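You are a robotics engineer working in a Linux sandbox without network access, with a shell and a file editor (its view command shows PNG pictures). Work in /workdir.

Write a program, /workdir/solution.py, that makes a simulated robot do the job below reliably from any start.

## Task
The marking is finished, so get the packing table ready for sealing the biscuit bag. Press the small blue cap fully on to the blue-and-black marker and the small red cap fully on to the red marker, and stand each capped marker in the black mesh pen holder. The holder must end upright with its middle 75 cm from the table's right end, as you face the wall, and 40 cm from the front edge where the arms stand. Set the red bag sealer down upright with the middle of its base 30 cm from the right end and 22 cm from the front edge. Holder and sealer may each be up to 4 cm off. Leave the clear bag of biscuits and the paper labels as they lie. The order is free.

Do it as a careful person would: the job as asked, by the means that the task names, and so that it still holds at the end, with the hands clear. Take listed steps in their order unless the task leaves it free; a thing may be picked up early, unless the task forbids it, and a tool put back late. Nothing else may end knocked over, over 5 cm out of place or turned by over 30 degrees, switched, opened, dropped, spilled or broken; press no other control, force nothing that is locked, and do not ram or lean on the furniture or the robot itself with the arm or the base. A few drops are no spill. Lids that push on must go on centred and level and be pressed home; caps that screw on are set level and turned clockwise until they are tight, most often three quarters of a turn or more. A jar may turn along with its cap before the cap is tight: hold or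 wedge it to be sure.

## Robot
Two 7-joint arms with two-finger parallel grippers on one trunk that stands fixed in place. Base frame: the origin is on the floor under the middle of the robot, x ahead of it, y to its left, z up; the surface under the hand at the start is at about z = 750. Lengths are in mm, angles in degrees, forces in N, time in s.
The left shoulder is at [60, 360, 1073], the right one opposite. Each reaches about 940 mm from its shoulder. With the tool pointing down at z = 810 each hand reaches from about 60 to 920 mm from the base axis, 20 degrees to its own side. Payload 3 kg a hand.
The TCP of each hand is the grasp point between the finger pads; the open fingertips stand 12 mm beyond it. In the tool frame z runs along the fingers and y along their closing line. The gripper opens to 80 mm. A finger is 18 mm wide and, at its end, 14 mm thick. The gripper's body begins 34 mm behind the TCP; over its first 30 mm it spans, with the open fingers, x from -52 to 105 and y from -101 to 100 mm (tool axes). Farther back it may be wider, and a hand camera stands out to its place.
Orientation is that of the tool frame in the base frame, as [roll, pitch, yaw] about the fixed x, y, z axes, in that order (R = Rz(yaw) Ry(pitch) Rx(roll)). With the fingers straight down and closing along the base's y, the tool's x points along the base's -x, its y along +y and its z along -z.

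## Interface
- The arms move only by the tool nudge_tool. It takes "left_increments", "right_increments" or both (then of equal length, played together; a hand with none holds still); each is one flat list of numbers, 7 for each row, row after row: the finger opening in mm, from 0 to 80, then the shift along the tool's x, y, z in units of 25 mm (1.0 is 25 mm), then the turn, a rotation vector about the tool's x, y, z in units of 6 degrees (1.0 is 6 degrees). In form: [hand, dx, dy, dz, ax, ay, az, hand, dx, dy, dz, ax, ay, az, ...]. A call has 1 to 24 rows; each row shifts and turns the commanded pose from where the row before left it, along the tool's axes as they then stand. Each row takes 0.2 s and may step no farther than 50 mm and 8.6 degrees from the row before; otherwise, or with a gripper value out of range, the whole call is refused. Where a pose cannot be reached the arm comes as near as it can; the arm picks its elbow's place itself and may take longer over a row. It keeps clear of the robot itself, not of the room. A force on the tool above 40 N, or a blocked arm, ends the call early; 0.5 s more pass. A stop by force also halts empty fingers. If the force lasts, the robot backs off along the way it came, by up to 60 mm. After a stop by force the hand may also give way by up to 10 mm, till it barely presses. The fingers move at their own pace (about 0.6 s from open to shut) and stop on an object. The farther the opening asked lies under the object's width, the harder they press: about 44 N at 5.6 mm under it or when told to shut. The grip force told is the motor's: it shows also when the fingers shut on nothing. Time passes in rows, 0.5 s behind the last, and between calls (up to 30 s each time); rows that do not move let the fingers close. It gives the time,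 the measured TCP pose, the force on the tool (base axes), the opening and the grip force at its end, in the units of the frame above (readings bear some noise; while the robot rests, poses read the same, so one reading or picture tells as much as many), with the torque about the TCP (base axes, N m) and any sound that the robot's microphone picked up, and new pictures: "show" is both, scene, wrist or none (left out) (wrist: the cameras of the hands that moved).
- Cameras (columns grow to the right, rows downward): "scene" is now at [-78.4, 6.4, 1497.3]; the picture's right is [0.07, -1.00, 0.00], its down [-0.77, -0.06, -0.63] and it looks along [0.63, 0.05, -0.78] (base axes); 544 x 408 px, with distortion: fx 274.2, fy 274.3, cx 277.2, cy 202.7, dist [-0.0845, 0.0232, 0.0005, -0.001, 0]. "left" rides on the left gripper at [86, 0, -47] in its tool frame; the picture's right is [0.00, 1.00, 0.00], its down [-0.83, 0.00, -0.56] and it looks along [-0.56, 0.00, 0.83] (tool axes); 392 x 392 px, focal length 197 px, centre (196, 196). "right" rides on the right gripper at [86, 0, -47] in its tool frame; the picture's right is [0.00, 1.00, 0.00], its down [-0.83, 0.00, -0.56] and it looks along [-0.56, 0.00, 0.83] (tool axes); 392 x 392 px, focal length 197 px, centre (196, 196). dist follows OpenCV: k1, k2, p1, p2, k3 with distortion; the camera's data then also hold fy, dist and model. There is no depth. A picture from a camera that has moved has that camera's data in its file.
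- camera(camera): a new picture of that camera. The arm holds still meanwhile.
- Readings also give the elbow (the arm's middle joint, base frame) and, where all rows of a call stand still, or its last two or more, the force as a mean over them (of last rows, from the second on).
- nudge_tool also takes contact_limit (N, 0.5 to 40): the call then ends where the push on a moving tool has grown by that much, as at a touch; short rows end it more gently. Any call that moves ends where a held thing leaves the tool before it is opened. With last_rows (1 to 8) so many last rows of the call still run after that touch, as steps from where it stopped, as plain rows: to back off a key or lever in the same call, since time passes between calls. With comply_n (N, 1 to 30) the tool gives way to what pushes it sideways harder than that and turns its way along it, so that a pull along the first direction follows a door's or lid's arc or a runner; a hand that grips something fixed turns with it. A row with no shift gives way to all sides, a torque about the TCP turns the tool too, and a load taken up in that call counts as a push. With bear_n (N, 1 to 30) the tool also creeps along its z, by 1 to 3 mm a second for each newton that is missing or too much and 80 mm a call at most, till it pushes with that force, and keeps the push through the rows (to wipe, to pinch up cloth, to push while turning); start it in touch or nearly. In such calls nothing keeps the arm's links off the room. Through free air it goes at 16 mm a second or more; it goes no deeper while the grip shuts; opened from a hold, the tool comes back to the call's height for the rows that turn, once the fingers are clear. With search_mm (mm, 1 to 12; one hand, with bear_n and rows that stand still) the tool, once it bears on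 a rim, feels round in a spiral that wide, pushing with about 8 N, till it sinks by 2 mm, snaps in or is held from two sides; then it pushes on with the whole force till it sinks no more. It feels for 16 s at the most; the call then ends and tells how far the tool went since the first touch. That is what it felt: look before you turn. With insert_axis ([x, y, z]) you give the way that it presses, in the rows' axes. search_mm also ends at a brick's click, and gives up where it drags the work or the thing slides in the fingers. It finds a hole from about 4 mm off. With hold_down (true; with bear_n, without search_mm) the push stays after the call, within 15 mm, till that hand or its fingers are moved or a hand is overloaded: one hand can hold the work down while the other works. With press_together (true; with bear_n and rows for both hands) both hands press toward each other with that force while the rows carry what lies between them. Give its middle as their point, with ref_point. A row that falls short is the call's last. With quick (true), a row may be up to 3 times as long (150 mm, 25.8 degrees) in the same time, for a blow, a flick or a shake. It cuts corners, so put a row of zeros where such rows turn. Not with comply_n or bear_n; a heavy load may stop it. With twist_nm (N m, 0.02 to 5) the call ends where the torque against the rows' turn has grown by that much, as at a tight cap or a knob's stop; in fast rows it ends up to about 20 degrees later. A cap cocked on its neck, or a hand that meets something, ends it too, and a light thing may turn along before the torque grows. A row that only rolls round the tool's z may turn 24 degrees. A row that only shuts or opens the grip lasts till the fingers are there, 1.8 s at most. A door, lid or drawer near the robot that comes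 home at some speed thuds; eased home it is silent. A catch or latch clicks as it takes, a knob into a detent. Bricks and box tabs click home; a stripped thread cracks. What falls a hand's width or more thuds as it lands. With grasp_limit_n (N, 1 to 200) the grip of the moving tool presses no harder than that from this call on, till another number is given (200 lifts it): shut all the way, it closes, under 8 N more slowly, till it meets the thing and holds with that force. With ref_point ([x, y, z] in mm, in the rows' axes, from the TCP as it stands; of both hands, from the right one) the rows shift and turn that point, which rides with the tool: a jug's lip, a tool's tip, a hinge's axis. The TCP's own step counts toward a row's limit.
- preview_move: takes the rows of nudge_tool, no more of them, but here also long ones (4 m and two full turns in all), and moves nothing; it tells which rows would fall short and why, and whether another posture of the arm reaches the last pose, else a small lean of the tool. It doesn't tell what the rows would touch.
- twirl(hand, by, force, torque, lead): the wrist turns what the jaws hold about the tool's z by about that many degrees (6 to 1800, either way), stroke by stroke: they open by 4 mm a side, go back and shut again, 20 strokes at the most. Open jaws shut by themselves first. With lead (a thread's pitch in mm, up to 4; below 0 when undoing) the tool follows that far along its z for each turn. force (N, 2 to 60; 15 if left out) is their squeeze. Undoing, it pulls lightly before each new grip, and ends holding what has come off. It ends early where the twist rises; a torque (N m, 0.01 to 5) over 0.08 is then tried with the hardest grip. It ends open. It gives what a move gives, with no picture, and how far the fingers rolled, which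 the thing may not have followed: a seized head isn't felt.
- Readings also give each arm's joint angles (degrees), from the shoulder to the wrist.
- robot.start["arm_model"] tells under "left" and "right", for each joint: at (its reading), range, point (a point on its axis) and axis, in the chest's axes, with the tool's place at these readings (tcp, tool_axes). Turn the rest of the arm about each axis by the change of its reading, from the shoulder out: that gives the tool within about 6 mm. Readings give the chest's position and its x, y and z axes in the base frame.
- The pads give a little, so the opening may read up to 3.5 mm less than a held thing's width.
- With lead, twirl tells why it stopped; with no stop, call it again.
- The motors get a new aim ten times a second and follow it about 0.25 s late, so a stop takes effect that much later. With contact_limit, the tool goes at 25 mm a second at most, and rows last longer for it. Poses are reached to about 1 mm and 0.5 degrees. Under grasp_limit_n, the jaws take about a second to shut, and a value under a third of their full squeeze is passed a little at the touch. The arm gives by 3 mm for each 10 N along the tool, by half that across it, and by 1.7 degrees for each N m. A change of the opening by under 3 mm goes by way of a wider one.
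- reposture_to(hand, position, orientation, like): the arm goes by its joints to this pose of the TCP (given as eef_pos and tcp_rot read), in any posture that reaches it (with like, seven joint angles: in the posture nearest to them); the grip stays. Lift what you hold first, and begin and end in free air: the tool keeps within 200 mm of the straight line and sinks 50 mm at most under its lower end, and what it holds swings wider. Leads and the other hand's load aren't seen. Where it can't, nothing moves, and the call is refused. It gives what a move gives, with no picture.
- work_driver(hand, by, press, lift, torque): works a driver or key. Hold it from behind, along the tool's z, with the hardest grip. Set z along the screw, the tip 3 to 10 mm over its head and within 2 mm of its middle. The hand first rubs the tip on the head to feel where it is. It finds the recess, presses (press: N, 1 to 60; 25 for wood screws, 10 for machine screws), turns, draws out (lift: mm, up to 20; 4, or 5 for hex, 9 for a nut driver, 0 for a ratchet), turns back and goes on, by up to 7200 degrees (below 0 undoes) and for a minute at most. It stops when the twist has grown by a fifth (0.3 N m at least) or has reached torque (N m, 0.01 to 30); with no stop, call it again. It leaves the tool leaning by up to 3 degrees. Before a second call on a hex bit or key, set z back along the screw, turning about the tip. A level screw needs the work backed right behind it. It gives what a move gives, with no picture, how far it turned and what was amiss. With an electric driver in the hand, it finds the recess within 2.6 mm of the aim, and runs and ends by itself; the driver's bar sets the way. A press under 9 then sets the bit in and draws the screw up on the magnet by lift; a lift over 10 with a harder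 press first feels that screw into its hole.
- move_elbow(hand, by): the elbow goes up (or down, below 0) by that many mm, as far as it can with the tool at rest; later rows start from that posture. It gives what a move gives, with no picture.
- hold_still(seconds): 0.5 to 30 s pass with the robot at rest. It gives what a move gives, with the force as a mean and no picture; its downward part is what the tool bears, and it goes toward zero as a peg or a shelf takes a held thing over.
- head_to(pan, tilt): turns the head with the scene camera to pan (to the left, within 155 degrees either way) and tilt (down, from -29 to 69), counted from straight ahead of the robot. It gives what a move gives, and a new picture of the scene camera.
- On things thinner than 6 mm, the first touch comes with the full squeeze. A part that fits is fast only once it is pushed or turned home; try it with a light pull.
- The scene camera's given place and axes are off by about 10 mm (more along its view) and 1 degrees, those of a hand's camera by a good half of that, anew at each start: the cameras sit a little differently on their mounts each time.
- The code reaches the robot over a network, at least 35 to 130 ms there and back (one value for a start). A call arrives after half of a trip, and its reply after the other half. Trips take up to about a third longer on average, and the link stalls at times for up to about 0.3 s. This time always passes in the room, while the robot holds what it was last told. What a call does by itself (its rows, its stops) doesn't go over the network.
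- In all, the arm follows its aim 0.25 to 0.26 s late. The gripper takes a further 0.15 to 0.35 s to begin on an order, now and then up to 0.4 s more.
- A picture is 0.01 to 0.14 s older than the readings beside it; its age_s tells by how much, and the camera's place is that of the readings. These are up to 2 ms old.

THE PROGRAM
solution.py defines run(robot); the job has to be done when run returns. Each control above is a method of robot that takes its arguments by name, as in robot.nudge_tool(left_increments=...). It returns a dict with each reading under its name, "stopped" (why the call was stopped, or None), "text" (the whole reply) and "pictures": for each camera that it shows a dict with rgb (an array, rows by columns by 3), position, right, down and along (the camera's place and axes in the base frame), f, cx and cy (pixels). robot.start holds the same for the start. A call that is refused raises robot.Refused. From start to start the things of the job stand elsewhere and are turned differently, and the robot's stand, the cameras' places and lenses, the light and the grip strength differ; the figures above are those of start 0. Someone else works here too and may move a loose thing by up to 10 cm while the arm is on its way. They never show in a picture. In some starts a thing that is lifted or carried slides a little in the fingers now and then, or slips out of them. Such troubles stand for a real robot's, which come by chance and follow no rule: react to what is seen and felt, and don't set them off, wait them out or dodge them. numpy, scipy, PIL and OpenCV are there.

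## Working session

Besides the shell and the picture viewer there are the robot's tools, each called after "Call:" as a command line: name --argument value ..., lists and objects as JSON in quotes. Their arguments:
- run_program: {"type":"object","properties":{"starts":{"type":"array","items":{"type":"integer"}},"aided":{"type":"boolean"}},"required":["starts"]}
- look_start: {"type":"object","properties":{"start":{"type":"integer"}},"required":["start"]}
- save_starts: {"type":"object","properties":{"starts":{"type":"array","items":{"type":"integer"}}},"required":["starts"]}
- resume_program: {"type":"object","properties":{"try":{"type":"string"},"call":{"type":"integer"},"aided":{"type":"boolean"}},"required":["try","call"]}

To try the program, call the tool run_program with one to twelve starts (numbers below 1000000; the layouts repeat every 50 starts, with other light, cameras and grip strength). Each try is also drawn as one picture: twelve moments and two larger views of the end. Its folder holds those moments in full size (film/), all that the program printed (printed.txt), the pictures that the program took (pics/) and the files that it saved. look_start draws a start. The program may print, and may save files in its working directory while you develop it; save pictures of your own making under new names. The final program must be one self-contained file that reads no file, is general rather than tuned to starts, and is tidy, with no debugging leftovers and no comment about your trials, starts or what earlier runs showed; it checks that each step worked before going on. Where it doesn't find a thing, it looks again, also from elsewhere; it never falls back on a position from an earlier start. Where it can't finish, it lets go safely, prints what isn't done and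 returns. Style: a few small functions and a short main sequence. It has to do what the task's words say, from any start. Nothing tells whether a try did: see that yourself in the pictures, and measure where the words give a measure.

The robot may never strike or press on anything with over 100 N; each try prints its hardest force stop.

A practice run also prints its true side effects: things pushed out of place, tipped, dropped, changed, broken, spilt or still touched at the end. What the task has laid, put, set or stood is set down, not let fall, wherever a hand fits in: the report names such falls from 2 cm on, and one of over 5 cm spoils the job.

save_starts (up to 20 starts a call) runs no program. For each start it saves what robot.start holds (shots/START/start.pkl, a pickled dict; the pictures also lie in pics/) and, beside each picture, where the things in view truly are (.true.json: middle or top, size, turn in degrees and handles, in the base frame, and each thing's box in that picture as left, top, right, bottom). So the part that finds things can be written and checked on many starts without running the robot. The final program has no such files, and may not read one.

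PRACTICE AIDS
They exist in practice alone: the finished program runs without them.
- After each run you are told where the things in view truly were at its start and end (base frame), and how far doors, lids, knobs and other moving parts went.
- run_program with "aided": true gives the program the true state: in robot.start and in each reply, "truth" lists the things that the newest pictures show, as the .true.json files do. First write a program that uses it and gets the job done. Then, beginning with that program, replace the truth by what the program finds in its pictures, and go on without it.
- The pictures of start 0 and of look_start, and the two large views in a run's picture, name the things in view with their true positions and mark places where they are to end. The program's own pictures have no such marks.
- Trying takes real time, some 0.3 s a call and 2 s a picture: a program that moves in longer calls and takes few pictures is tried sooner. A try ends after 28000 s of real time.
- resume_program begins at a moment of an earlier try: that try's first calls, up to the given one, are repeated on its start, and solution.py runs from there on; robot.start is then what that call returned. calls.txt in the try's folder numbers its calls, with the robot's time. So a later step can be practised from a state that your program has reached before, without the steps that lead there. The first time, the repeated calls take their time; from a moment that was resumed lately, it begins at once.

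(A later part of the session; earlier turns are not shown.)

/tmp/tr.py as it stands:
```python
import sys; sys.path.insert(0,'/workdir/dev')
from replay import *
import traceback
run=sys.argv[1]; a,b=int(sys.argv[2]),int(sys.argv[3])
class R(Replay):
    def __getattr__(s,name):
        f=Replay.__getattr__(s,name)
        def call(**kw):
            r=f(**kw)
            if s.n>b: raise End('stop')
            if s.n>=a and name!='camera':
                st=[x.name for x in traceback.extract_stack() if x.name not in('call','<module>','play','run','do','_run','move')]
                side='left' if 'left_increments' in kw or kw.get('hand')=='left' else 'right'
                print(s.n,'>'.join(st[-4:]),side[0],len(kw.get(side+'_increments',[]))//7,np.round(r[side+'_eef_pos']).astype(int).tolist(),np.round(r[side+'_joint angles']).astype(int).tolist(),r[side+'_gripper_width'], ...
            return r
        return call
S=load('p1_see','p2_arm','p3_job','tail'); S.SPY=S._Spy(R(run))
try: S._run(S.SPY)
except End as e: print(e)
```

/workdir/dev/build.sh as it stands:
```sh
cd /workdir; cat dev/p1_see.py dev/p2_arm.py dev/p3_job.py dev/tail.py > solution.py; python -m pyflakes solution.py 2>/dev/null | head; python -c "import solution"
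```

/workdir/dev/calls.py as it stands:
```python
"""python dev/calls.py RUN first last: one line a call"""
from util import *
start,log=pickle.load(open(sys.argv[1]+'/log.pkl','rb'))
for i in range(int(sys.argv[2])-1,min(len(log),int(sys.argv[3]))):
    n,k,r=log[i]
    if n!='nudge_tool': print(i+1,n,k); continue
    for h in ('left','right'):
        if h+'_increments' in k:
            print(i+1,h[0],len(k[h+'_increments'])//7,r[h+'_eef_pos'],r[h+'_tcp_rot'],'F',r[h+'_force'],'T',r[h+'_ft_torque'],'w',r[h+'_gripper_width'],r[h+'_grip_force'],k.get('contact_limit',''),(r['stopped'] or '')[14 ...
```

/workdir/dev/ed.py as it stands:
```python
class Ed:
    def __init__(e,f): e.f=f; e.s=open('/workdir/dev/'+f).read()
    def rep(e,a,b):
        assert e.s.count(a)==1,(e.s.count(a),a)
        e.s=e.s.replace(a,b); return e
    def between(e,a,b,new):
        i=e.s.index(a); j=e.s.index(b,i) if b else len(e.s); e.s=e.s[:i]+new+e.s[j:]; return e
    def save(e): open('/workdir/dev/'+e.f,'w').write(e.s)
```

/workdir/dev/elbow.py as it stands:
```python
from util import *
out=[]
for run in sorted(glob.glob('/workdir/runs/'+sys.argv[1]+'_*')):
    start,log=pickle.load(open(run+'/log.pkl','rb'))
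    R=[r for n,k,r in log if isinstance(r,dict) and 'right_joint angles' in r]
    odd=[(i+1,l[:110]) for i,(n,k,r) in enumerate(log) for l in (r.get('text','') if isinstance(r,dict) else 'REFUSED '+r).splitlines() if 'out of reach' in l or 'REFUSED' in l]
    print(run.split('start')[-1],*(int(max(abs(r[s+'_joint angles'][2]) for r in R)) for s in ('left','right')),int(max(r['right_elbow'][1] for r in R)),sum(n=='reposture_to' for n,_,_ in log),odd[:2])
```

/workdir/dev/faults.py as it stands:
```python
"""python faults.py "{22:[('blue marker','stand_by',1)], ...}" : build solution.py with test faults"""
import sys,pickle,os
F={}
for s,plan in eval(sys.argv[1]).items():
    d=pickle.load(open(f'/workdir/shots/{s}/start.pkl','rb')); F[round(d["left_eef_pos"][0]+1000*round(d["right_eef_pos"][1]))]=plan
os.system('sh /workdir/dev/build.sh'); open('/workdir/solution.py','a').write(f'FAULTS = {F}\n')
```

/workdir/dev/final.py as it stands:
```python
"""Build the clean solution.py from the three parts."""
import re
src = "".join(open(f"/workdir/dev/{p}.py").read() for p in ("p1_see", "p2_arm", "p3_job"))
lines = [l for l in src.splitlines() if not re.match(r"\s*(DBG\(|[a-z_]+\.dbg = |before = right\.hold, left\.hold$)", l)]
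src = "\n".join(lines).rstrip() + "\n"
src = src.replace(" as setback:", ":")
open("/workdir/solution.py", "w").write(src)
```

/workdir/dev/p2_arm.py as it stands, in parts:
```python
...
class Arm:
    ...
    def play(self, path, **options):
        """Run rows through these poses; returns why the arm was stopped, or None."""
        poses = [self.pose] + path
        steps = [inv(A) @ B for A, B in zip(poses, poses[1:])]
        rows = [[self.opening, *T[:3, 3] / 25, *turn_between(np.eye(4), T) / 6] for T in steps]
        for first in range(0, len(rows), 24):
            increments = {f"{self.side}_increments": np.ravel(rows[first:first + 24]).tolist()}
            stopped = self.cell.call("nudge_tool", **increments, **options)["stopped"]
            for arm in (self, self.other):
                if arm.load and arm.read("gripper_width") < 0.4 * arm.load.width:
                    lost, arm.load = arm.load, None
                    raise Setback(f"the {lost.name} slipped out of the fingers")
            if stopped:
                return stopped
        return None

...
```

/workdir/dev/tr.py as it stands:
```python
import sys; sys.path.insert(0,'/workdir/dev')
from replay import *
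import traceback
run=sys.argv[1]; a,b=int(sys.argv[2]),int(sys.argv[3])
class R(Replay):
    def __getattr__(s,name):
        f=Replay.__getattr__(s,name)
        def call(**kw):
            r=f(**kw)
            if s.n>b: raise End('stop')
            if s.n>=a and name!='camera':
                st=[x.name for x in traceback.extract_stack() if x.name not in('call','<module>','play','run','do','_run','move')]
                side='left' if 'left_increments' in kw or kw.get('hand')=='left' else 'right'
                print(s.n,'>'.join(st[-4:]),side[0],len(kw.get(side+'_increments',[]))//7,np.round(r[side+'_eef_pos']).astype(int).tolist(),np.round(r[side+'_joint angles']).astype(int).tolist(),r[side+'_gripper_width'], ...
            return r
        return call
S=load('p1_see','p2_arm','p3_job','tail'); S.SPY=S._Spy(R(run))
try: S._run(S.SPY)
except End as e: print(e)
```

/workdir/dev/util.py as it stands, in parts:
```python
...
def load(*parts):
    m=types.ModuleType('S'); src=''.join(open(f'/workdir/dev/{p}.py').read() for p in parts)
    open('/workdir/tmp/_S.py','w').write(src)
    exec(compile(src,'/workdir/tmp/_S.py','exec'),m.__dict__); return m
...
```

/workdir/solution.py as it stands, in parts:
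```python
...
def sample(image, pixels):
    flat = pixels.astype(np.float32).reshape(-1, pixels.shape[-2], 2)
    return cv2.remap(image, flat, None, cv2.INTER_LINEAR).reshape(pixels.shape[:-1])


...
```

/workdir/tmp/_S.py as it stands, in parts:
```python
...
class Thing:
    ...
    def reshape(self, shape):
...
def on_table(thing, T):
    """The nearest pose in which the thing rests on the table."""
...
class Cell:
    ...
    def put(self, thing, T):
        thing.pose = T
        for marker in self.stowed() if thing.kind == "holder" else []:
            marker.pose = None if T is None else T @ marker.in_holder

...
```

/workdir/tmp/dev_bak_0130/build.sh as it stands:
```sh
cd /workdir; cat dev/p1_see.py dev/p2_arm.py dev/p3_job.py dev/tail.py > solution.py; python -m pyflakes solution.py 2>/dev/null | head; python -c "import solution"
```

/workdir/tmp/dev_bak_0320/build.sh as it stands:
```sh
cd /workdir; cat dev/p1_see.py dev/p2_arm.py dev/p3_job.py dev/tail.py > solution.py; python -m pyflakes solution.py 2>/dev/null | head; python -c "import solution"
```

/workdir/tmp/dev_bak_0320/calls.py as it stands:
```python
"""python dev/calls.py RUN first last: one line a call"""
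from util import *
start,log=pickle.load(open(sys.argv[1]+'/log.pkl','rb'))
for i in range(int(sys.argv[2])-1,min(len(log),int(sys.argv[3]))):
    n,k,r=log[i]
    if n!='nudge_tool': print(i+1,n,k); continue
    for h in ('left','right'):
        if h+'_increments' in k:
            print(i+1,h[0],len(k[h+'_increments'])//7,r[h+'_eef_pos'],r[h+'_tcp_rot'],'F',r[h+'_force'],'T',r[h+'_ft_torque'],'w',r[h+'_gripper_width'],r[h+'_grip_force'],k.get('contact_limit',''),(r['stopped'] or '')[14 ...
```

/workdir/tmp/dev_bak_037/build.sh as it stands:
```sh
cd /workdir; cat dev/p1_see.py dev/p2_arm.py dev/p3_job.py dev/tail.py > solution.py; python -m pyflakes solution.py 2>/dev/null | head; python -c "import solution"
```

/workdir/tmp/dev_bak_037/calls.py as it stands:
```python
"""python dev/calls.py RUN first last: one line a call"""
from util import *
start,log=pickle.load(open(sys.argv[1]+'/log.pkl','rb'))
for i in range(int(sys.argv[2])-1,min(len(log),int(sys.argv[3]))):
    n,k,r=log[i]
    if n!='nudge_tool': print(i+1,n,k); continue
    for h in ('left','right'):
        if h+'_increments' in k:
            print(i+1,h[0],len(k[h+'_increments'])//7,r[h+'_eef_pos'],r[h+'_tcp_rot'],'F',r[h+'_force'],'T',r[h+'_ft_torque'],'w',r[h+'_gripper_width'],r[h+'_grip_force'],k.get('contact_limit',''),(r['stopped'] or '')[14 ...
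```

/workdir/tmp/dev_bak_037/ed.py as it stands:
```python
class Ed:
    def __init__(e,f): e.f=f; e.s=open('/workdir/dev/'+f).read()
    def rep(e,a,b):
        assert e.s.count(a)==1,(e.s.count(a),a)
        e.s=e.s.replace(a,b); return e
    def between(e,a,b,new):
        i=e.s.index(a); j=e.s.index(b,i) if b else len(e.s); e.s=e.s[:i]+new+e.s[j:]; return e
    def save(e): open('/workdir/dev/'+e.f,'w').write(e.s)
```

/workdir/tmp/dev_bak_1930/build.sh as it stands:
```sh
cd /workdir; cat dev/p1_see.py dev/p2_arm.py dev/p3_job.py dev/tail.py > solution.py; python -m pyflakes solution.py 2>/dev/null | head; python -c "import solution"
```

Call:
run_program --starts '[11,18,24]' --aided true

```text
start 11: the program ran to its end; ended at 524 s after 308 calls; force stops 0; side effects: none; picture: runs/045_start11/film.png
truly, at the start (base frame, mm): mesh pen holder middle [688.0, 341.0, 796.0], turned 56.0 degrees; packing table top [690.0, 50.0, 750.0], turned -90.0 degrees; blue marker pen middle [405.0, 130.0, 755.0], turned -90.0 degrees; red marker pen middle [535.0, -200.0, 755.0], turned -90.0 degrees; bag sealer middle [775.0, -199.0, 789.0], turned 8.0 degrees; sealer arm middle [705.0, -209.0, 919.0], turned to 0.1 degrees (shut 0.0, open 70.0); red marker cap middle [570.0, -150.0, 763.0], turned -90.0 degrees; chocolate tart middle [560.0, -32.0, 766.0], turned -33.0 degrees; pillow biscuit middle [544.0, -56.0, 755.0], turned -102.0 degrees; pillow biscuit middle [549.0, -36.0, 755.0], turned -68.0 degrees; pillow biscuit middle [584.0, -20.0, 755.0], turned -60.0 degrees; pillow biscuit middle [534.0, -6.0, 765.0], turned 32.0 degrees; biscuit bag middle [607.0, 1.0, 755.0]; pillow biscuit middle [572.0, -5.0, 755.0], turned -2.0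 degrees; pillow biscuit middle [554.0, -10.0, 755.0], turned 20.0 degrees; pillow biscuit middle [534.0, -17.0, 755.0], turned -3.0 degrees
truly, at the end (base frame, mm): mesh pen holder middle [748.0, 134.0, 796.0], turned 56.0 degrees; packing table top [690.0, 50.0, 750.0], turned -90.0 degrees; blue marker pen middle [741.0, 172.0, 818.0], turned 143.0 degrees; red marker pen middle [711.0, 127.0, 818.0], turned -36.0 degrees; bag sealer middle [562.0, -316.0, 789.0], turned 8.0 degrees; sealer arm middle [493.0, -326.0, 920.0], turned to -0.0 degrees (shut 0.0, open 70.0); sealer timer dial middle [689.0, -299.0, 780.0], turned to 77.1 degrees (shut 0.0, open 270.0); sticky label middle [570.0, 237.0, 752.0], turned -59.0 degrees; blue marker cap middle [739.0, 187.0, 872.0], turned -124.0 degrees; pillow biscuit middle [540.0, 16.0, 767.0], turned 23.0 degrees; pillow biscuit middle [509.0, 21.0, 755.0], turned -69.0 degrees; pillow biscuit middle [544.0, -56.0, 755.0], turned -102.0 degrees; chocolate tart middle [560.0, -32.0, 766.0], turned -33.0 degrees; pillow biscuit middle [527.0, 15.0, 755.0], turned 16.0 degrees; chocolate tart middle [554.0, 18.0, 756.0], turned -72.0 degrees; pillow biscuit middle [534.0, -6.0, 765.0], turned 32.0 degrees
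truly, parts that move: sealer arm turns from 0 (shut) to 70 (open) degrees: 0.1 at the start, -0 to 0.3 on the way, -0 at the end; sealer timer dial turns from 0 (shut) to 270 (open) degrees: 77.1 at the start, 77.1 to 77.1 on the way, 77.1 at the end
FAULT ('bite', 'red marker', 0)
46 SETBACK the red marker has slid too far out to be pressed on do>do>cap_marker>press_cap_on
FAULT ('bite', 'blue marker', 0)
144 SETBACK the blue marker has slid too far out to be pressed on do>do>cap_marker>press_cap_on
224 SLID ('right', 'sealer') [-40.4  -0.4 216.9] -> [-31.4   0.2 218.5] w 36.9 z 1026 down [0. 0. 1.] 3
The table is ready.
calls 237 pics 48 cpu 48

start 18: the program ran to its end; ended at 521 s after 293 calls; force stops 0; side effects: none; picture: runs/045_start18/film.png
truly, at the start (base frame, mm): mesh pen holder middle [659.0, 278.0, 796.0], turned 11.0 degrees; packing table top [640.0, 100.0, 750.0], turned -90.0 degrees; blue marker pen middle [355.0, 180.0, 755.0], turned -90.0 degrees; red marker pen middle [485.0, -150.0, 755.0], turned -90.0 degrees; bag sealer middle [630.0, -349.0, 789.0], turned -149.0 degrees; sealer arm middle [690.0, -313.0, 919.0], turned to 0.1 degrees (shut 0.0, open 70.0); blue marker cap middle [550.0, 200.0, 763.0], turned -90.0 degrees; red marker cap middle [520.0, -100.0, 763.0], turned -90.0 degrees; pillow biscuit middle [490.0, 66.0, 767.0], turned 23.0 degrees; sticky label middle [519.0, 287.0, 752.0], turned -59.0 degrees; backing paper middle [519.0, 287.0, 750.0], turned -59.0 degrees; chocolate tart middle [504.0, 68.0, 756.0], turned -72.0 degrees; pillow biscuit middle [484.0, 44.0, 765.0], turned 32.0 degrees; pillow biscuit middle [459.0, 71.0, 755.0], turned -69.0 degrees; pillow biscuit middle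 [477.0, 65.0, 755.0], turned 16.0 degrees; pillow biscuit middle [482.0, 50.0, 755.0], turned 27.0 degrees
truly, at the end (base frame, mm): mesh pen holder middle [701.0, 182.0, 796.0], turned 12.0 degrees; packing table top [640.0, 100.0, 750.0], turned -90.0 degrees; blue marker pen middle [723.0, 216.0, 818.0], turned 104.0 degrees; red marker pen middle [668.0, 204.0, 818.0], turned -4.0 degrees; bag sealer middle [519.0, -269.0, 789.0], turned -151.0 degrees; sealer arm middle [581.0, -235.0, 920.0], turned to -0.0 degrees (shut 0.0, open 70.0); red marker cap middle [656.0, 212.0, 872.0], turned -55.0 degrees; blue marker cap middle [730.0, 226.0, 873.0], turned 124.0 degrees; sticky label middle [519.0, 287.0, 752.0], turned -59.0 degrees; pillow biscuit middle [490.0, 66.0, 767.0], turned 23.0 degrees; pillow biscuit middle [459.0, 71.0, 755.0], turned -69.0 degrees; chocolate tart middle [504.0, 68.0, 756.0], turned -72.0 degrees; pillow biscuit middle [477.0, 65.0, 755.0], turned 16.0 degrees; sealer timer dial middle [407.0, -331.0, 780.0], turned to 77.1 degrees (shut 0.0, open 270.0); pillow biscuit middle [484.0, 44.0, 765.0], turned 32.0 degrees; pillow biscuit middle [537.0, 54.0, 755.0], turned -52.0 degrees
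truly, parts that move: sealer arm turns from 0 (shut) to 70 (open) degrees: 0.1 at the start, 0 to 0.3 on the way, -0 at the end; sealer timer dial turns from 0 (shut) to 270 (open) degrees: 77.1 at the start, 77.1 to 77.1 on the way, 77.1 at the end; sealer switch pin slides from 0 (shut) to 5 (open) mm: -0 at the start, -0 to -0 on the way, -0 at the end
91 FAULT ('blue cap', 'meet', 0.9)
91 SLID ('left', 'blue cap') [-0.1  0.   4.8] -> [ -1.9  98.5 128.1] w 0.1 z 916 down [0.  0.6 0.8] 90
91 ['heard: thud']
91 SETBACK the blue cap slipped out of the fingers do>do>cap_marker>meet>reach>play
128 SLID ('left', 'blue cap') [ -1.9  98.5 128.1] -> [ 0.9 -0.1  9.1] w 9.4 z 786 down [-0.5  0.   0.8] 93
172 SLID ('right', 'sealer') [ 39.8  -0.2 217. ] -> [ 40.1  -0.6 238. ] w 36.5 z 1027 down [ 0. -0.  1.] 0
172 SETBACK the sealer did not come off the table do>do>carry>pick
194 SLID ('right', 'sealer') [ 40.1  -0.6 238. ] -> [ 33.    0.  217.8] w 37.0 z 1027 down [0. 0. 1.] 2
195 SLID ('right', 'sealer') [ 33.    0.  217.8] -> [  9.5   0.1 221.1] w 37.0 z 1027 down [-0.  0.  1.] 8
199 SETBACK the sealer is not where it was do>do>carry>sight
219 SLID ('right', 'sealer') [  9.5   0.1 221.1] -> [ 36.5  -0.6 218.4] w 37.1 z 1028 down [0. 0. 1.] 2
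The table is ready.
calls 232 pics 47 cpu 66

start 24: the program ran to its end; ended at 1065 s after 611 calls; force stops 0; side effects: none; picture: runs/045_start24/film.png
truly, at the start (base frame, mm): mesh pen holder middle [641.0, 243.0, 796.0], turned 148.0 degrees; packing table top [640.0, 100.0, 750.0], turned -90.0 degrees; blue marker pen middle [355.0, 180.0, 755.0], turned -90.0 degrees; red marker pen middle [485.0, -150.0, 755.0], turned -90.0 degrees; bag sealer middle [727.0, -267.0, 789.0], turned -70.0 degrees; sealer arm middle [702.0, -201.0, 920.0], turned to 0.0 degrees (shut 0.0, open 70.0); red marker cap middle [520.0, -100.0, 763.0], turned -90.0 degrees; pillow biscuit middle [494.0, -6.0, 755.0], turned -102.0 degrees; chocolate tart middle [510.0, 18.0, 766.0], turned -33.0 degrees; pillow biscuit middle [499.0, 14.0, 755.0], turned -68.0 degrees; blue marker cap middle [550.0, 200.0, 763.0], turned -90.0 degrees; pillow biscuit middle [534.0, 30.0, 755.0], turned -60.0 degrees; pillow biscuit middle [484.0, 44.0, 765.0], turned 32.0 degrees; pillow biscuit middle [484.0, 33.0, 755.0], turned -3.0 degrees; pillow biscuit middle [504.0, 40.0, 755.0], turned 20.0 degrees; pillow biscuit middle [522.0, 45.0, 755.0], turned -2.0 degrees
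truly, at the end (base frame, mm): mesh pen holder middle [699.0, 178.0, 796.0], turned 148.0 degrees; packing table top [640.0, 100.0, 750.0], turned -90.0 degrees; blue marker pen middle [690.0, 217.0, 818.0], turned -57.0 degrees; red marker pen middle [661.0, 170.0, 818.0], turned -21.0 degrees; bag sealer middle [525.0, -273.0, 791.0], turned -72.0 degrees; sealer arm middle [502.0, -204.0, 920.0], turned to -0.0 degrees (shut 0.0, open 70.0); red marker cap middle [646.0, 166.0, 872.0], turned -69.0 degrees; blue marker cap middle [687.0, 230.0, 873.0], turned -5.0 degrees; sticky label middle [520.0, 287.0, 752.0], turned -59.0 degrees; sealer timer dial middle [565.0, -394.0, 785.0], turned to 77.1 degrees (shut 0.0, open 270.0); pillow biscuit middle [490.0, 66.0, 767.0], turned 23.0 degrees; pillow biscuit middle [459.0, 71.0, 755.0], turned -69.0 degrees; chocolate tart middle [504.0, 68.0, 756.0], turned -72.0 degrees; pillow biscuit middle [477.0, 65.0, 755.0], turned 16.0 degrees; pillow biscuit middle [484.0, 44.0, 765.0], turned 32.0 degrees; pillow biscuit middle [482.0, 50.0, 755.0], turned 27.0 degrees
truly, parts that move: sealer arm turns from 0 (shut) to 70 (open) degrees: 0 at the start, 0 to 0.9 on the way, -0 at the end; sealer timer dial turns from 0 (shut) to 270 (open) degrees: 77.1 at the start, 77.1 to 77.1 on the way, 77.1 at the end; sealer switch pin slides from 0 (shut) to 5 (open) mm: -0 at the start, -0 to -0 on the way, -0 at the end
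93 FAULT ('blue marker', 'meet', 1)
93 SLID ('right', 'blue marker') [0.  0.  7.4] -> [49.1  0.4 73.2] w 0.0 z 841 down [ 0.7 -0.   0.7] 90
93 SETBACK the blue marker slipped out of the fingers do>do>cap_marker>meet>reach>play
121 SLID ('right', 'blue marker') [49.1  0.4 73.2] -> [1.2 0.2 7.1] w 8.8 z 784 down [-0. -0.  1.] 90
127 SETBACK the left arm fell short do>do>cap_marker>fetch>pick>approach>reach>settle
189 SLID ('left', 'blue cap') [0.3 0.  5.1] -> [ 0.   0.5 11.5] w 9.0 z 787 down [-0.5 -0.   0.8] 89
212 miss (0, 0) 22.3 F [-1.2 -0.4  0. ]
218 miss (0, 2) 22.4 F [-0.2 -1.3 -0. ]
224 miss (0, -2) 22.1 F [-1.5 -0.5 -0.4]
233 miss (0, 0) 22.3 F [-1.4 -0.3 -0.2]
237 miss (1.8, 1) 22.2 F [-0.4 -0.4 -0.1]
242 miss (-1.8, -1) 22.3 F [-1.  -0.3 -1.3]
247 miss (1.8, -1) 22.3 F [-0.9 -0.7 -0.5]
253 miss (-1.8, 1) 22.3 F [ 0.1 -0.8 -1. ]
262 miss (0, 0) 22.7 F [-1.3  0.6 -0. ]
268 miss (0, 3.8) 22.6 F [-0.5 -0.6  0.1]
273 miss (0, -3.8) 22.5 F [-0.5  0.  -0.5]
274 SETBACK the blue cap did not go on do>do>cap_marker
The table is ready.
calls 449 pics 69 cpu 147
```

```bash
cd /workdir/dev && export OMP_NUM_THREADS=1 OPENBLAS_NUM_THREADS=1; python elbow.py 045; sed -i 's/^S=load(.p1_see.,.p2_arm.,.p3_job.,.tail.); S.SPY=S._Spy(R(run))/&; S.SPY.faults=[]/' tr.py; python - <<'EOF'
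from util import *
start,log=pickle.load(open('../runs/045_start24/log.pkl','rb'))
for i in list(range(92,104))+list(range(118,134)):
    n,k,r=log[i]
    if n=='camera': continue
    side='left' if 'left_increments' in k or k.get('hand')=='left' else 'right'
    print(i+1,side[0],len(k.get(side+'_increments',[]))//7,np.round(r[side+'_eef_pos']).astype(int).tolist(),np.round(r[side+'_tcp_rot']).astype(int).tolist(),np.round(r[side+'_joint angles']).astype(int).tolist(),r[side+'_gripper_width'],(r['stopped'] or '')[:15])
EOF
```

```text
11 48 139 -172 5 []
18 133 140 -148 10 []
24 57 140 -149 8 [(123, 'left hand out of reach, approached as far as the arm can: row 19 (row 19: the arm would meet the other arm; sh'), (124, 'left hand out of reach, approached as far as the arm can: row 2 (row 2: the arm would meet the other arm; shor')]
93 r 21 [510, -245, 841] [180, 45, -90] [-7, 16, 10, 140, 68, 47, -145] 0.0 
94 r 17 [520, -330, 1200] [-180, 0, 180] [-16, -19, 17, 119, 5, 80, -1] 0.0 
95 r 0 [520, -330, 1200] [-180, 0, 180] [5, -18, -1, 119, -1, 79, 4] 0.0 
96 r 9 [520, -400, 1100] [180, 0, -135] [8, -16, -12, 132, -4, 65, -47] 0.0 
97 l 10 [512, -239, 788] [-180, 0, 160] [44, 58, 12, 72, -13, 51, 38] 9.4 
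98 l 24 [513, -240, 778] [-179, 0, 160] [45, 60, 12, 71, -13, 50, 38] 9.4 stopped in row 
99 l 5 [511, -240, 778] [-180, 0, 160] [45, 60, 12, 70, -13, 51, 38] 25.3 
100 l 4 [512, -240, 848] [-180, 0, 160] [44, 52, 12, 72, -12, 56, 38] 25.3 
101 l 17 [514, 329, 1199] [-180, 0, -180] [10, -20, -6, 120, -2, 79, 5] 25.3 
102 l 1 [521, 330, 1200] [180, 0, -180] [10, -18, -6, 119, -2, 79, 5] 25.3 
103 l 0 [520, 330, 1200] [180, 0, -180] [5, -18, -1, 119, 0, 79, 4] 25.3 
104 r 11 [471, -430, 1110] [180, -30, -180] [2, -5, -10, 116, -4, 98, -6] 80.0 
119 r 3 [507, -227, 762] [-180, 0, -91] [16, 25, 1, 141, -2, 14, -71] 20.7 stopped in row 
120 r 5 [507, -227, 762] [-180, 0, -91] [16, 25, 1, 141, -2, 14, -71] 8.9 
121 r 3 [507, -227, 784] [-180, 0, -91] [15, 22, 1, 142, -2, 16, -71] 8.8 
122 r 6 [521, -402, 817] [-180, 0, -135] [5, 16, -9, 144, 7, 20, -56] 8.8 
123 l 24 [508, -252, 1048] [-180, 12, 80] [39, 37, 19, 72, -3, 64, -46] 27.5 
124 l 6 [510, -253, 1013] [-180, 12, 80] [39, 39, 19, 75, -3, 60, -46] 27.5 
125 l 5 [510, -253, 1012] [-180, 12, 80] [39, 39, 19, 75, -3, 60, -46] 27.5 
126 l 5 [510, -253, 1012] [-180, 12, 80] [39, 39, 19, 75, -3, 60, -46] 27.5 
127 l 5 [510, -253, 1012] [-180, 12, 80] [39, 39, 19, 75, -3, 60, -46] 27.5 
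128 l 16 [520, 330, 1202] [-180, 0, -180] [10, -18, -5, 119, -2, 80, 5] 27.5 
129 l 0 [520, 330, 1200] [-180, 0, -180] [4, -18, 0, 119, 0, 79, 4] 27.5 
130 l 9 [520, 401, 1099] [180, 0, 135] [6, -16, -11, 132, -3, 64, -48] 27.5 
131 r 24 [571, -150, 830] [180, 0, -46] [20, 24, 2, 126, -2, 30, -110] 8.8 
132 r 2 [570, -149, 785] [180, 0, -46] [20, 30, 2, 125, -3, 25, -110] 8.8 
133 r 24 [570, -149, 763] [180, 0, -46] [20, 33, 2, 124, -3, 23, -109] 8.8 stopped in row 
134 r 5 [570, -149, 763] [180, 0, -46] [20, 33, 2, 124, -3, 23, -109] 24.6 
```

```bash
cd /workdir/dev && export OMP_NUM_THREADS=1 OPENBLAS_NUM_THREADS=1; python - <<'EOF'
from ed import Ed
e=Ed('p2_arm.py')
e.rep('''                    lost, arm.load = arm.load, None
''','''                    lost, arm.load = arm.load, None
                    self.cell.put(lost, on_table(lost, arm.pose @ arm.hold))  # kept clear of until it is seen again
''')
e.save()
EOF
python faults.py "{24:[('blue marker','meet',1)], 13:[('sealer','set_down',0.5)], 17:[('holder','set_down',0.5),('red cap','meet',1)]}"
```

```text
(no output)
```

Call:
run_program --starts '[24,13,17]' --aided true

```text
start 24: the program ran to its end; ended at 381 s after 232 calls; force stops 0; side effects: none; picture: runs/046_start24/film.png
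truly, at the start (base frame, mm): mesh pen holder middle [641.0, 243.0, 796.0], turned 148.0 degrees; packing table top [640.0, 100.0, 750.0], turned -90.0 degrees; blue marker pen middle [355.0, 180.0, 755.0], turned -90.0 degrees; red marker pen middle [485.0, -150.0, 755.0], turned -90.0 degrees; bag sealer middle [727.0, -267.0, 789.0], turned -70.0 degrees; sealer arm middle [702.0, -201.0, 920.0], turned to 0.0 degrees (shut 0.0, open 70.0); red marker cap middle [520.0, -100.0, 763.0], turned -90.0 degrees; pillow biscuit middle [494.0, -6.0, 755.0], turned -102.0 degrees; chocolate tart middle [510.0, 18.0, 766.0], turned -33.0 degrees; pillow biscuit middle [499.0, 14.0, 755.0], turned -68.0 degrees; blue marker cap middle [550.0, 200.0, 763.0], turned -90.0 degrees; pillow biscuit middle [534.0, 30.0, 755.0], turned -60.0 degrees; pillow biscuit middle [484.0, 44.0, 765.0], turned 32.0 degrees; pillow biscuit middle [484.0, 33.0, 755.0], turned -3.0 degrees; pillow biscuit middle [504.0, 40.0, 755.0], turned 20.0 degrees; pillow biscuit middle [522.0, 45.0, 755.0], turned -2.0 degrees
truly, at the end (base frame, mm): mesh pen holder middle [701.0, 179.0, 796.0], turned 147.0 degrees; packing table top [640.0, 100.0, 750.0], turned -90.0 degrees; blue marker pen middle [693.0, 217.0, 818.0], turned 163.0 degrees; red marker pen middle [664.0, 172.0, 818.0], turned -25.0 degrees; bag sealer middle [522.0, -280.0, 789.0], turned -69.0 degrees; sealer arm middle [498.0, -214.0, 920.0], turned to 0.1 degrees (shut 0.0, open 70.0); red marker cap middle [648.0, 167.0, 871.0], turned -70.0 degrees; blue marker cap middle [689.0, 231.0, 872.0], turned -65.0 degrees; sticky label middle [520.0, 287.0, 752.0], turned -59.0 degrees; sealer timer dial middle [567.0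, -400.0, 780.0], turned to 77.1 degrees (shut 0.0, open 270.0); pillow biscuit middle [490.0, 66.0, 767.0], turned 23.0 degrees; pillow biscuit middle [459.0, 71.0, 755.0], turned -69.0 degrees; chocolate tart middle [504.0, 68.0, 756.0], turned -72.0 degrees; pillow biscuit middle [477.0, 65.0, 755.0], turned 16.0 degrees; pillow biscuit middle [484.0, 44.0, 765.0], turned 32.0 degrees; pillow biscuit middle [482.0, 50.0, 755.0], turned 27.0 degrees
truly, parts that move: sealer arm turns from 0 (shut) to 70 (open) degrees: 0 at the start, 0 to 0.1 on the way, 0.1 at the end; sealer timer dial turns from 0 (shut) to 270 (open) degrees: 77.1 at the start, 77.1 to 77.1 on the way, 77.1 at the end; sealer switch pin slides from 0 (shut) to 5 (open) mm: -0 at the start, -0 to -0 on the way, -0 at the end
92 FAULT ('blue marker', 'meet', 1)
92 SLID ('right', 'blue marker') [0.3 0.  7.4] -> [39.3  1.9 80.3] w 0.0 z 840 down [0.7 0.  0.7] 90
92 SETBACK the blue marker slipped out of the fingers do>do>cap_marker>meet>reach>play
118 SLID ('right', 'blue marker') [39.3  1.9 80.3] -> [0.5 0.6 7.5] w 8.8 z 784 down [ 0. -0.  1.] 90
The table is ready.
calls 180 pics 36 cpu 30

start 13: the program ran to its end; ended at 393 s after 249 calls; force stops 0; side effects: none; picture: runs/046_start13/film.png
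truly, at the start (base frame, mm): mesh pen holder middle [747.0, 294.0, 796.0], turned -67.0 degrees; packing table top [740.0, 50.0, 750.0], turned -90.0 degrees; blue marker pen middle [455.0, 130.0, 755.0], turned -90.0 degrees; red marker pen middle [585.0, -200.0, 755.0], turned -90.0 degrees; bag sealer middle [838.0, -249.0, 789.0], turned -72.0 degrees; sticky label middle [620.0, 237.0, 752.0], turned -59.0 degrees; blue marker cap middle [650.0, 150.0, 763.0], turned -90.0 degrees; sealer arm middle [816.0, -182.0, 920.0], turned to 0.0 degrees (shut 0.0, open 70.0); red marker cap middle [620.0, -150.0, 763.0], turned -90.0 degrees; pillow biscuit middle [590.0, 16.0, 767.0], turned 23.0 degrees; pillow biscuit middle [559.0, 20.0, 755.0], turned -69.0 degrees; pillow biscuit middle [577.0, 15.0, 755.0], turned 16.0 degrees; chocolate tart middle [604.0, 18.0, 756.0], turned -72.0 degrees; pillow biscuit middle [584.0, -6.0, 765.0], turned 32.0 degrees; pillow biscuit middle [582.0, 0.0, 755.0], turned 27.0 degrees; pillow biscuit middle [604.0, -10.0, 755.0], turned 20.0 degrees
truly, at the end (base frame, mm): mesh pen holder middle [798.0, 135.0, 796.0], turned -67.0 degrees; packing table top [740.0, 50.0, 750.0], turned -90.0 degrees; blue marker pen middle [763.0, 149.0, 818.0], turned -169.0 degrees; red marker pen middle [783.0, 99.0, 818.0], turned -10.0 degrees; bag sealer middle [620.0, -319.0, 789.0], turned -69.0 degrees; sealer arm middle [596.0, -254.0, 919.0], turned to 0.9 degrees (shut 0.0, open 70.0); sticky label middle [620.0, 237.0, 752.0], turned -59.0 degrees; blue marker cap middle [748.0, 156.0, 871.0], turned -62.0 degrees; red marker cap middle [778.0, 85.0, 872.0], turned -75.0 degrees; pillow biscuit middle [594.0, -56.0, 755.0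], turned -102.0 degrees; chocolate tart middle [610.0, -32.0, 766.0], turned -33.0 degrees; pillow biscuit middle [559.0, 20.0, 755.0], turned -69.0 degrees; pillow biscuit middle [590.0, 16.0, 767.0], turned 23.0 degrees
truly, parts that move: sealer arm turns from 0 (shut) to 70 (open) degrees: 0 at the start, 0 to 2 on the way, 0.9 at the end; sealer timer dial turns from 0 (shut) to 270 (open) degrees: 77.1 at the start, 77.1 to 77.1 on the way, 77.1 at the end; sealer switch pin slides from 0 (shut) to 5 (open) mm: -0 at the start, -0 to -0 on the way, -0 at the end
133 SLID ('right', 'sealer') [ 50.5 -99.3 186.7] -> [  56.8 -106.6  205.4] w 22.6 z 1025 down [ 0.2 -0.3  0.9] 1
133 SETBACK the sealer did not come off the table do>do>carry>pick
159 SLID ('right', 'sealer') [  56.8 -106.6  205.4] -> [  51.5 -104.8  185.6] w 30.4 z 1029 down [ 0.3 -0.3  0.9] 1
160 FAULT ('sealer', 'set_down', 0.5)
160 SLID ('right', 'sealer') [  51.5 -104.8  185.6] -> [  54.  -111.1  206.5] w 45.6 z 1026 down [ 0.3 -0.3  0.9] 0
160 SETBACK the right arm met something on its way do>do>carry>set_down>reach
186 SLID ('right', 'sealer') [  54.  -111.1  206.5] -> [-41.2  -0.1 218.6] w 36.9 z 1029 down [-0. -0.  1.] 1
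187 SLID ('right', 'sealer') [-41.2  -0.1 218.6] -> [-32.2   0.2 220.5] w 36.9 z 1029 down [ 0. -0.  1.] 2
The table is ready.
calls 199 pics 40 cpu 40

start 17: the program ran to its end; ended at 387 s after 245 calls; force stops 0; side effects: none; picture: runs/046_start17/film.png
truly, at the start (base frame, mm): mesh pen holder middle [702.0, 279.0, 796.0], turned -31.0 degrees; packing table top [690.0, 50.0, 750.0], turned -90.0 degrees; blue marker pen middle [405.0, 130.0, 755.0], turned -90.0 degrees; red marker pen middle [535.0, -200.0, 755.0], turned -90.0 degrees; bag sealer middle [738.0, -234.0, 789.0], turned -116.0 degrees; sealer arm middle [769.0, -171.0, 919.0], turned to 0.1 degrees (shut 0.0, open 70.0); red marker cap middle [570.0, -150.0, 763.0], turned -90.0 degrees; sealer timer dial middle [682.0, -349.0, 780.0], turned to 77.1 degrees (shut 0.0, open 270.0); sticky label middle [570.0, 237.0, 752.0], turned -59.0 degrees; backing paper middle [570.0, 237.0, 750.0], turned -59.0 degrees; blue marker cap middle [600.0, 150.0, 763.0], turned -90.0 degrees; chocolate tart middle [560.0, -32.0, 766.0], turned -33.0 degrees; pillow biscuit middle [544.0, -56.0, 755.0], turned -102.0 degrees; pillow biscuit middle [549.0, -36.0, 755.0], turned -68.0 degrees; pillow biscuit middle [584.0, -20.0, 755.0], turned -60.0 degrees; pillow biscuit middle [534.0, -6.0, 765.0], turned 32.0 degrees
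truly, at the end (base frame, mm): mesh pen holder middle [748.0, 128.0, 796.0], turned -31.0 degrees; packing table top [690.0, 50.0, 750.0], turned -90.0 degrees; blue marker pen middle [711.0, 120.0, 818.0], turned 170.0 degrees; red marker pen middle [786.0, 138.0, 818.0], turned 13.0 degrees; bag sealer middle [564.0, -329.0, 789.0], turned -116.0 degrees; sealer arm middle [595.0, -266.0, 919.0], turned to 0.1 degrees (shut 0.0, open 70.0); sticky label middle [570.0, 237.0, 752.0], turned -59.0 degrees; sealer timer dial middle [508.0, -444.0, 780.0], turned to 77.1 degrees (shut 0.0, open 270.0); red marker cap middle [801.0, 141.0, 872.0], turned 170.0 degrees; pillow biscuit middle [544.0, -56.0, 755.0], turned -102.0 degrees; chocolate tart middle [560.0, -32.0, 766.0], turned -33.0 degrees; pillow biscuit middle [540.0, 16.0, 767.0], turned 23.0 degrees; pillow biscuit middle [509.0, 21.0, 755.0], turned -69.0 degrees; pillow biscuit middle [527.0, 15.0, 755.0], turned 16.0 degrees; chocolate tart middle [554.0, 18.0, 756.0], turned -72.0 degrees; pillow biscuit middle [584.0, -20.0, 755.0], turned -60.0 degrees
truly, parts that move: sealer arm turns from 0 (shut) to 70 (open) degrees: 0.1 at the start, -0 to 0.1 on the way, 0.1 at the end; sealer timer dial turns from 0 (shut) to 270 (open) degrees: 77.1 at the start, 77.1 to 77.1 on the way, 77.1 at the end; sealer switch pin slides from 0 (shut) to 5 (open) mm: -0 at the start, -0 to -0 on the way, -0 at the end
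17 FAULT ('holder', 'set_down', 0.5)
17 SLID ('left', 'holder') [ 0.1 38.2 26.8] -> [ 0.1 38.4 46.9] w 2.3 z 844 down [ 0. -0.  1.] 1
43 FAULT ('red cap', 'meet', 1)
43 SLID ('left', 'red cap') [-1.6  0.   4. ] -> [-32.3 126.6 119.8] w 0.0 z 929 down [0.  0.7 0.7] 90
43 ['heard: thud']
43 SETBACK the red cap slipped out of the fingers do>do>cap_marker>meet>reach>play
80 SLID ('left', 'red cap') [-32.3 126.6 119.8] -> [-1.5  0.4  9.7] w 8.9 z 787 down [-0.5 -0.   0.8] 90
The table is ready.
calls 187 pics 36 cpu 38
```

```bash
cd /workdir/dev && export OMP_NUM_THREADS=1 OPENBLAS_NUM_THREADS=1; python calls.py ../runs/046_start13 126 136 | cut -c1-170; python calls.py ../runs/046_start13 152 160 | cut -c1-170; python - <<'EOF'
from util import *
from scipy.spatial.transform import Rotation as Rot
rows=[]
for run in sorted(glob.glob('../runs/0[2-4]*_start*')):
    try: start,log=pickle.load(open(run+'/log.pkl','rb'))
    except Exception: continue
    for i,(n,k,r) in enumerate(log[:-1]):
        if n=='nudge_tool' and 'right_increments' in k and k['right_increments'][0]==0 and len(k['right_increments'])==35 and not np.any(np.abs(np.reshape(k['right_increments'],(-1,7)))>1e-6) and r['right_eef_pos'][2]>980 and r['right_gripper_width']>5:
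            r2=log[i+1][2]
            tilt=np.degrees(np.arccos(-Rot.from_euler('xyz',r['right_tcp_rot'],True).as_matrix()[2,2]))
            rows.append((run[8:],int(run.split('start')[-1])%50,r['right_gripper_width'],round(tilt),r2['right_force'][2] if 'right_force' in r2 else None))
print(len(rows)); print([x for x in rows if x[2]<35 or x[3]>5])
print('failed lifts',[x for x in rows if x[4] is not None and x[4]>-5])
EOF
```

```text
126 camera {'camera': 'right'}
127 r 2 [824.7, -210.1, 1033.2] [162.3, 14.7, -163.6] F [0.8, 1.4, 0.3] T [-0.01, -0.03, 0.0] w 71.3 0.1  
128 r 1 [825.9, -208.1, 1034.1] [162.2, 14.2, -163.7] F [-0.5, -0.2, -0.2] T [0.0, 0.0, -0.02] w 71.3 0.0  
129 r 1 [824.9, -208.2, 1033.2] [162.2, 14.2, -163.2] F [-0.6, -0.2, -1.1] T [0.0, 0.0, 0.02] w 71.3 0.2  
130 r 18 [824.4, -207.9, 1006.5] [162.2, 14.2, -163.2] F [-0.3, 0.1, 0.1] T [0.03, -0.01, 0.0] w 71.3 0.0 3 
131 r 4 [825.1, -209.6, 1004.8] [162.2, 14.2, -163.7] F [1.0, -0.2, 0.5] T [0.01, 0.0, 0.01] w 71.3 0.0 3 
132 r 5 [826.4, -211.3, 1003.1] [162.2, 14.4, -163.8] F [2.2, -2.9, 0.0] T [0.13, 0.05, 0.01] w 30.6 42.1  
133 r 3 [824.9, -210.1, 1025.3] [161.9, 14.2, -164.2] F [-1.1, 2.7, 0.3] T [0.21, 0.14, -0.22] w 22.6 41.7  
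134 l 9 [517.8, 327.3, 1202.1] [179.7, 0.0, 180.0] F [-0.1, 0.9, -0.1] T [-0.06, -0.03, 0.03] w 25.3 0.1  
135 reposture_to {'hand': 'left', 'position': [520.0, 330.0, 1200.0], 'orientation': [180, 0, 180], 'like': [12.85, -10.31, 5.16, 132.55, 1.09, 57.79, 17.24]}
136 r 24 [825.0, -209.9, 1025.4] [161.7, 14.1, -164.4] F [-1.6, -0.1, 0.9] T [0.2, 0.34, -0.29] w 22.6 41.7 6  6 (right hand): the force on the tool changed
152 camera {'camera': 'right'}
153 r 2 [823.8, -205.4, 1034.1] [161.8, 14.2, -162.9] F [-0.8, -0.3, -0.2] T [-0.02, -0.01, 0.01] w 72.0 0.1  
154 r 1 [821.5, -205.2, 1031.8] [162.4, 14.2, -163.1] F [-0.6, 0.1, 0.0] T [-0.01, 0.04, 0.01] w 72.0 0.0  
155 r 1 [822.7, -204.3, 1033.5] [162.4, 14.2, -163.1] F [-0.2, 0.0, -0.5] T [0.01, 0.0, 0.0] w 72.0 0.1  
156 r 18 [820.5, -203.7, 1003.8] [162.4, 14.2, -163.1] F [-0.8, -0.4, 0.3] T [-0.01, 0.0, -0.02] w 72.0 0.1 3 
157 r 5 [821.5, -204.7, 1006.1] [161.9, 14.4, -163.2] F [-0.7, 0.1, -0.9] T [0.01, 0.0, 0.0] w 72.0 0.1 3 
158 r 5 [822.5, -205.8, 1005.4] [161.9, 14.3, -163.2] F [1.4, -2.0, 0.2] T [0.04, 0.03, 0.03] w 30.4 40.9  
159 r 3 [822.8, -203.4, 1029.1] [162.0, 14.6, -162.8] F [0.3, -0.4, -9.1] T [0.25, 0.03, 0.04] w 30.4 42.6  
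160 r 14 [712.7, -248.4, 1026.4] [161.3, 14.7, -163.5] F [0.0, 0.5, -0.1] T [0.01, -0.02, 0.0] w 45.6 0.1 5  6 (right hand): the force on the tool changed
175
[('023_start37', 37, 30.5, 23, -10.7), ('029_start63', 13, 30.5, 23, -9.4), ('031_start87', 37, 30.5, 35, -9.8), ('034_start503713', 13, 30.6, 23, -10.4), ('034_start689787', 37, 30.9, 34, -9.6), ('046_start13', 13, 30.6, 23, 0.3), ('046_start13', 13, 30.4, 23, -9.1)]
failed lifts [('023_start39', 39, 36.9, 0, -1.1), ('026_start7', 7, 37.0, 0, -4.9), ('026_start7', 7, 36.9, 0, -3.9), ('026_start7', 7, 37.1, 0, -4.9), ('045_start18', 18, 36.9, 0, 0.5), ('046_start13', 13, 30.6, 23, 0.3)]
```

```bash
cd /workdir && python dev/final.py && python dev/lint.py; python -c "import solution"; grep -n "DBG\|dbg\|print(\|open(\|truth" solution.py; wc solution.py; rm -rf tmp/dev_bak_047; mkdir tmp/dev_bak_047; cp dev/p?_*.py dev/tail.py tmp/dev_bak_047/; cp solution.py tmp/solution_clean_047.py; diff tmp/solution_clean_036.py solution.py | grep '^>' | cut -c1-130; python -c "
import random; random.seed(4711); print([random.randrange(20,19999)*50+l for l in random.sample(range(50),50)])"
```

```text
unused top: ['run']
unused methods: []
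attrs never read: []
unused in pick {'G'}
longest: [(28, 'pick'), (25, 'fit'), (23, 'stand_marker'), (23, 'outline'), (22, 'grasps'), (21, 'run'), (21, 'press_cap_on'), (21, 'find')] 131
long lines: []
1365:    print(f"Not done: {left_over}." if left_over else "The table is ready.")
 1365  8118 63706 solution.py
>         self.capped = self.seated = False  # a marker's cap is on it; and it was heard to snap home
>         self.in_holder = None
>         self.capped, self.seated = capped, self.seated and capped
>                         "yellow": (np.minimum(r, g) > 1.5 * b + 0.05) & (g > 0.7 * r),
>                         "green": (g > 1.12 * b + 0.05) & (g > 0.99 * r)}
> def on_work_area(table, point, inset=-40):
>     return inset < depth < TABLE_DEPTH - max(inset, 0) and inset < width < WORK_WIDTH
> def find_patches(views, table, colour, height, areas):
>     """The points of the table at which the views show patches of this colour and size."""
>     spots = [(*at[:2], TABLE_Z) for view in views for at, _ in blobs(view, colour, TABLE_Z + height, areas)
>              if on_work_area(table, at, inset=40)]
>     return np.reshape(spots, (-1, 3))
>                     self.cell.put(lost, on_table(lost, arm.pose @ arm.hold))  # kept clear of until it is seen again
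> LABEL_ROOM = 170.0  # a marker that falls over should not reach a label
>         self.things, self.table, self.views, self.labels = known_things(), None, [], np.zeros((0, 3))
>     def near_labels(self, spots):
>         """How far each of these points lies within the room that a label is given."""
>         return LABEL_ROOM - cdist(spots, self.labels).min(axis=1, initial=LABEL_ROOM)
> 
>     if marker.seated and shows_in_holder(cell, marker, cell.views):
>         return marker.seated and shows_in_holder(cell, marker, cell.views, needed=1)
>     if marker.capped and colour_at(22, 39) > colour_at(-38, -21):
>         marker.pose = marker.pose @ pose(Z * 4.5) @ END_FOR_END
>             biscuits = find_patches(cell.views, cell.table, "yellow", 10, (80, 9000))
>             cell.things["bag"].pose = pose(np.median(biscuits, axis=0)) if len(biscuits) else None
>             cell.labels = find_patches(cell.views, cell.table, "green", 2, (80, 700))
>     with suppress(arm.cell.robot.Refused):
>         arm.cell.call("reposture_to", hand=arm.side, position=home[:3, 3].tolist(), orientation=[180, 0, 180],
>                       like=arm.model["at"].tolist())
> 
> 
> def untwist(arm):
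>     """The elbow wanders from move to move; it is set right before it can get in the other arm's way."""
>     if not arm.load and abs(arm.read("joint angles")[2]) > 30:
>         withdraw(arm)
> 
> 
> def stand_by(arm):
>     """Take the arm out of the other one's way; with a thing in the hand it stays low."""
>     untwist(arm)
>     arm.reach([[hand_down((x, y * arm.outward, z), yaw * arm.outward)] for z, y, x, yaw
>                in product((815, 900, 1100) if arm.load else (1100,), (400, 470), (520, 450), (-45, 0))])
>     The film counts for more where something is going to touch the table.
>              + 400 * clutter(cell.views, spots[:, None] + grid((72, 4), (72, 4), (0, 1))) + cell.near_labels(spots))
> HOVER, LIFT, CORD_LIFT, CAP_GRIP = 70.0, 22.0, 110.0, 18.5
>         return [hand_down((*T[:2, 3], TABLE_Z + CAP_GRIP), yaw, pitch)
>     if thing.seated:
>     untwist(arm)
> def touch_down(arm, goal):
>     force = {"sealer": 6, "holder": 2.5}.get(arm.load.kind, 2)
>     touch_down(arm, goals[arm.reach([[raised(G, lift), G] for G in goals], step=25, contact_limit=5)])
>         spots = sorted([home, *free_spots(arm.cell)], key=lambda spot: arm.cell.near_labels([spot])[0])
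>         with suppress(Setback):
>             stand_by(arm.other)
>             set_down(arm, product(spots, (0, 45, -45, 90, -90, 180)))
>         touch_down(arm, raised(arm.pose, arm.taken_at[2, 3] - arm.pose[2, 3]))
> def bite(hold):
>     """How far in from the edge of the fingertips a rod's axis runs."""
>     at, axis = hold[:3, 3], hold[:3, 2]
>     return FINGERTIP * abs(axis[0]) + 8 * abs(axis[2]) - norm(np.cross(at, axis))
> 
> 
>             if bite(right.hold) < 2.2:
>                 raise Setback(f"the {right.load.name} has slid too far out to be pressed on")
> def draw_cap_off(cell, marker, cap):
>     """Take a cap that may be only loosely on into the left hand, so that it can be pressed on anew."""
>     left, right = cell.left, cell.right
>     fetch(right, marker)
>     lay_down(left)
>     stand_by(right)
>     left.opening, left.hold = JAWS["cap"], centred(pose(Z * 5))
>     roll = meet(cell)
>     T = right.pose @ right.hold
>     left.move(cap_hand(cell, T, roll, 3), 3, contact_limit=3)
>     if left.set_fingers(0) > 0.5 * cap.width:
>         left.load, left.taken_at = cap, hand_down(free_spots(cell)[0] + Z * CAP_GRIP)
>     left.move(cap_hand(cell, T, roll, STAND_OFF), 3)
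>     if left.load is not cap:
>         raise Setback(f"the {cap.name} was missed")
>     marker.set_capped(False)
> 
> 
>     if marker.capped:
>         draw_cap_off(cell, marker, cap)
>     marker.seated, right.load = True, None
>         high = touch_down(left, goal)
>     if thing.seated:
>     things = [cell.things[name] for name in ("holder", "red marker", "blue marker", "sealer")]
>     """Take both hands out of the way with nothing in them, an empty one first."""
>     for arm in sorted((cell.left, cell.right), key=lambda arm: arm.load is not None):
>         withdraw(arm)
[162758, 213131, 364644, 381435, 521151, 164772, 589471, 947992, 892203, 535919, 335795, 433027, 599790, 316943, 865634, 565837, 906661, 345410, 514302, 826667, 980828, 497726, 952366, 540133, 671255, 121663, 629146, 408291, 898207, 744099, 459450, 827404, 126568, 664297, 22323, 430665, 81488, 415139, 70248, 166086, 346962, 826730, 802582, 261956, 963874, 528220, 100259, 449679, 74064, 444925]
```

```bash
cd /workdir && sh dev/build.sh
```

```text
(no output)
```

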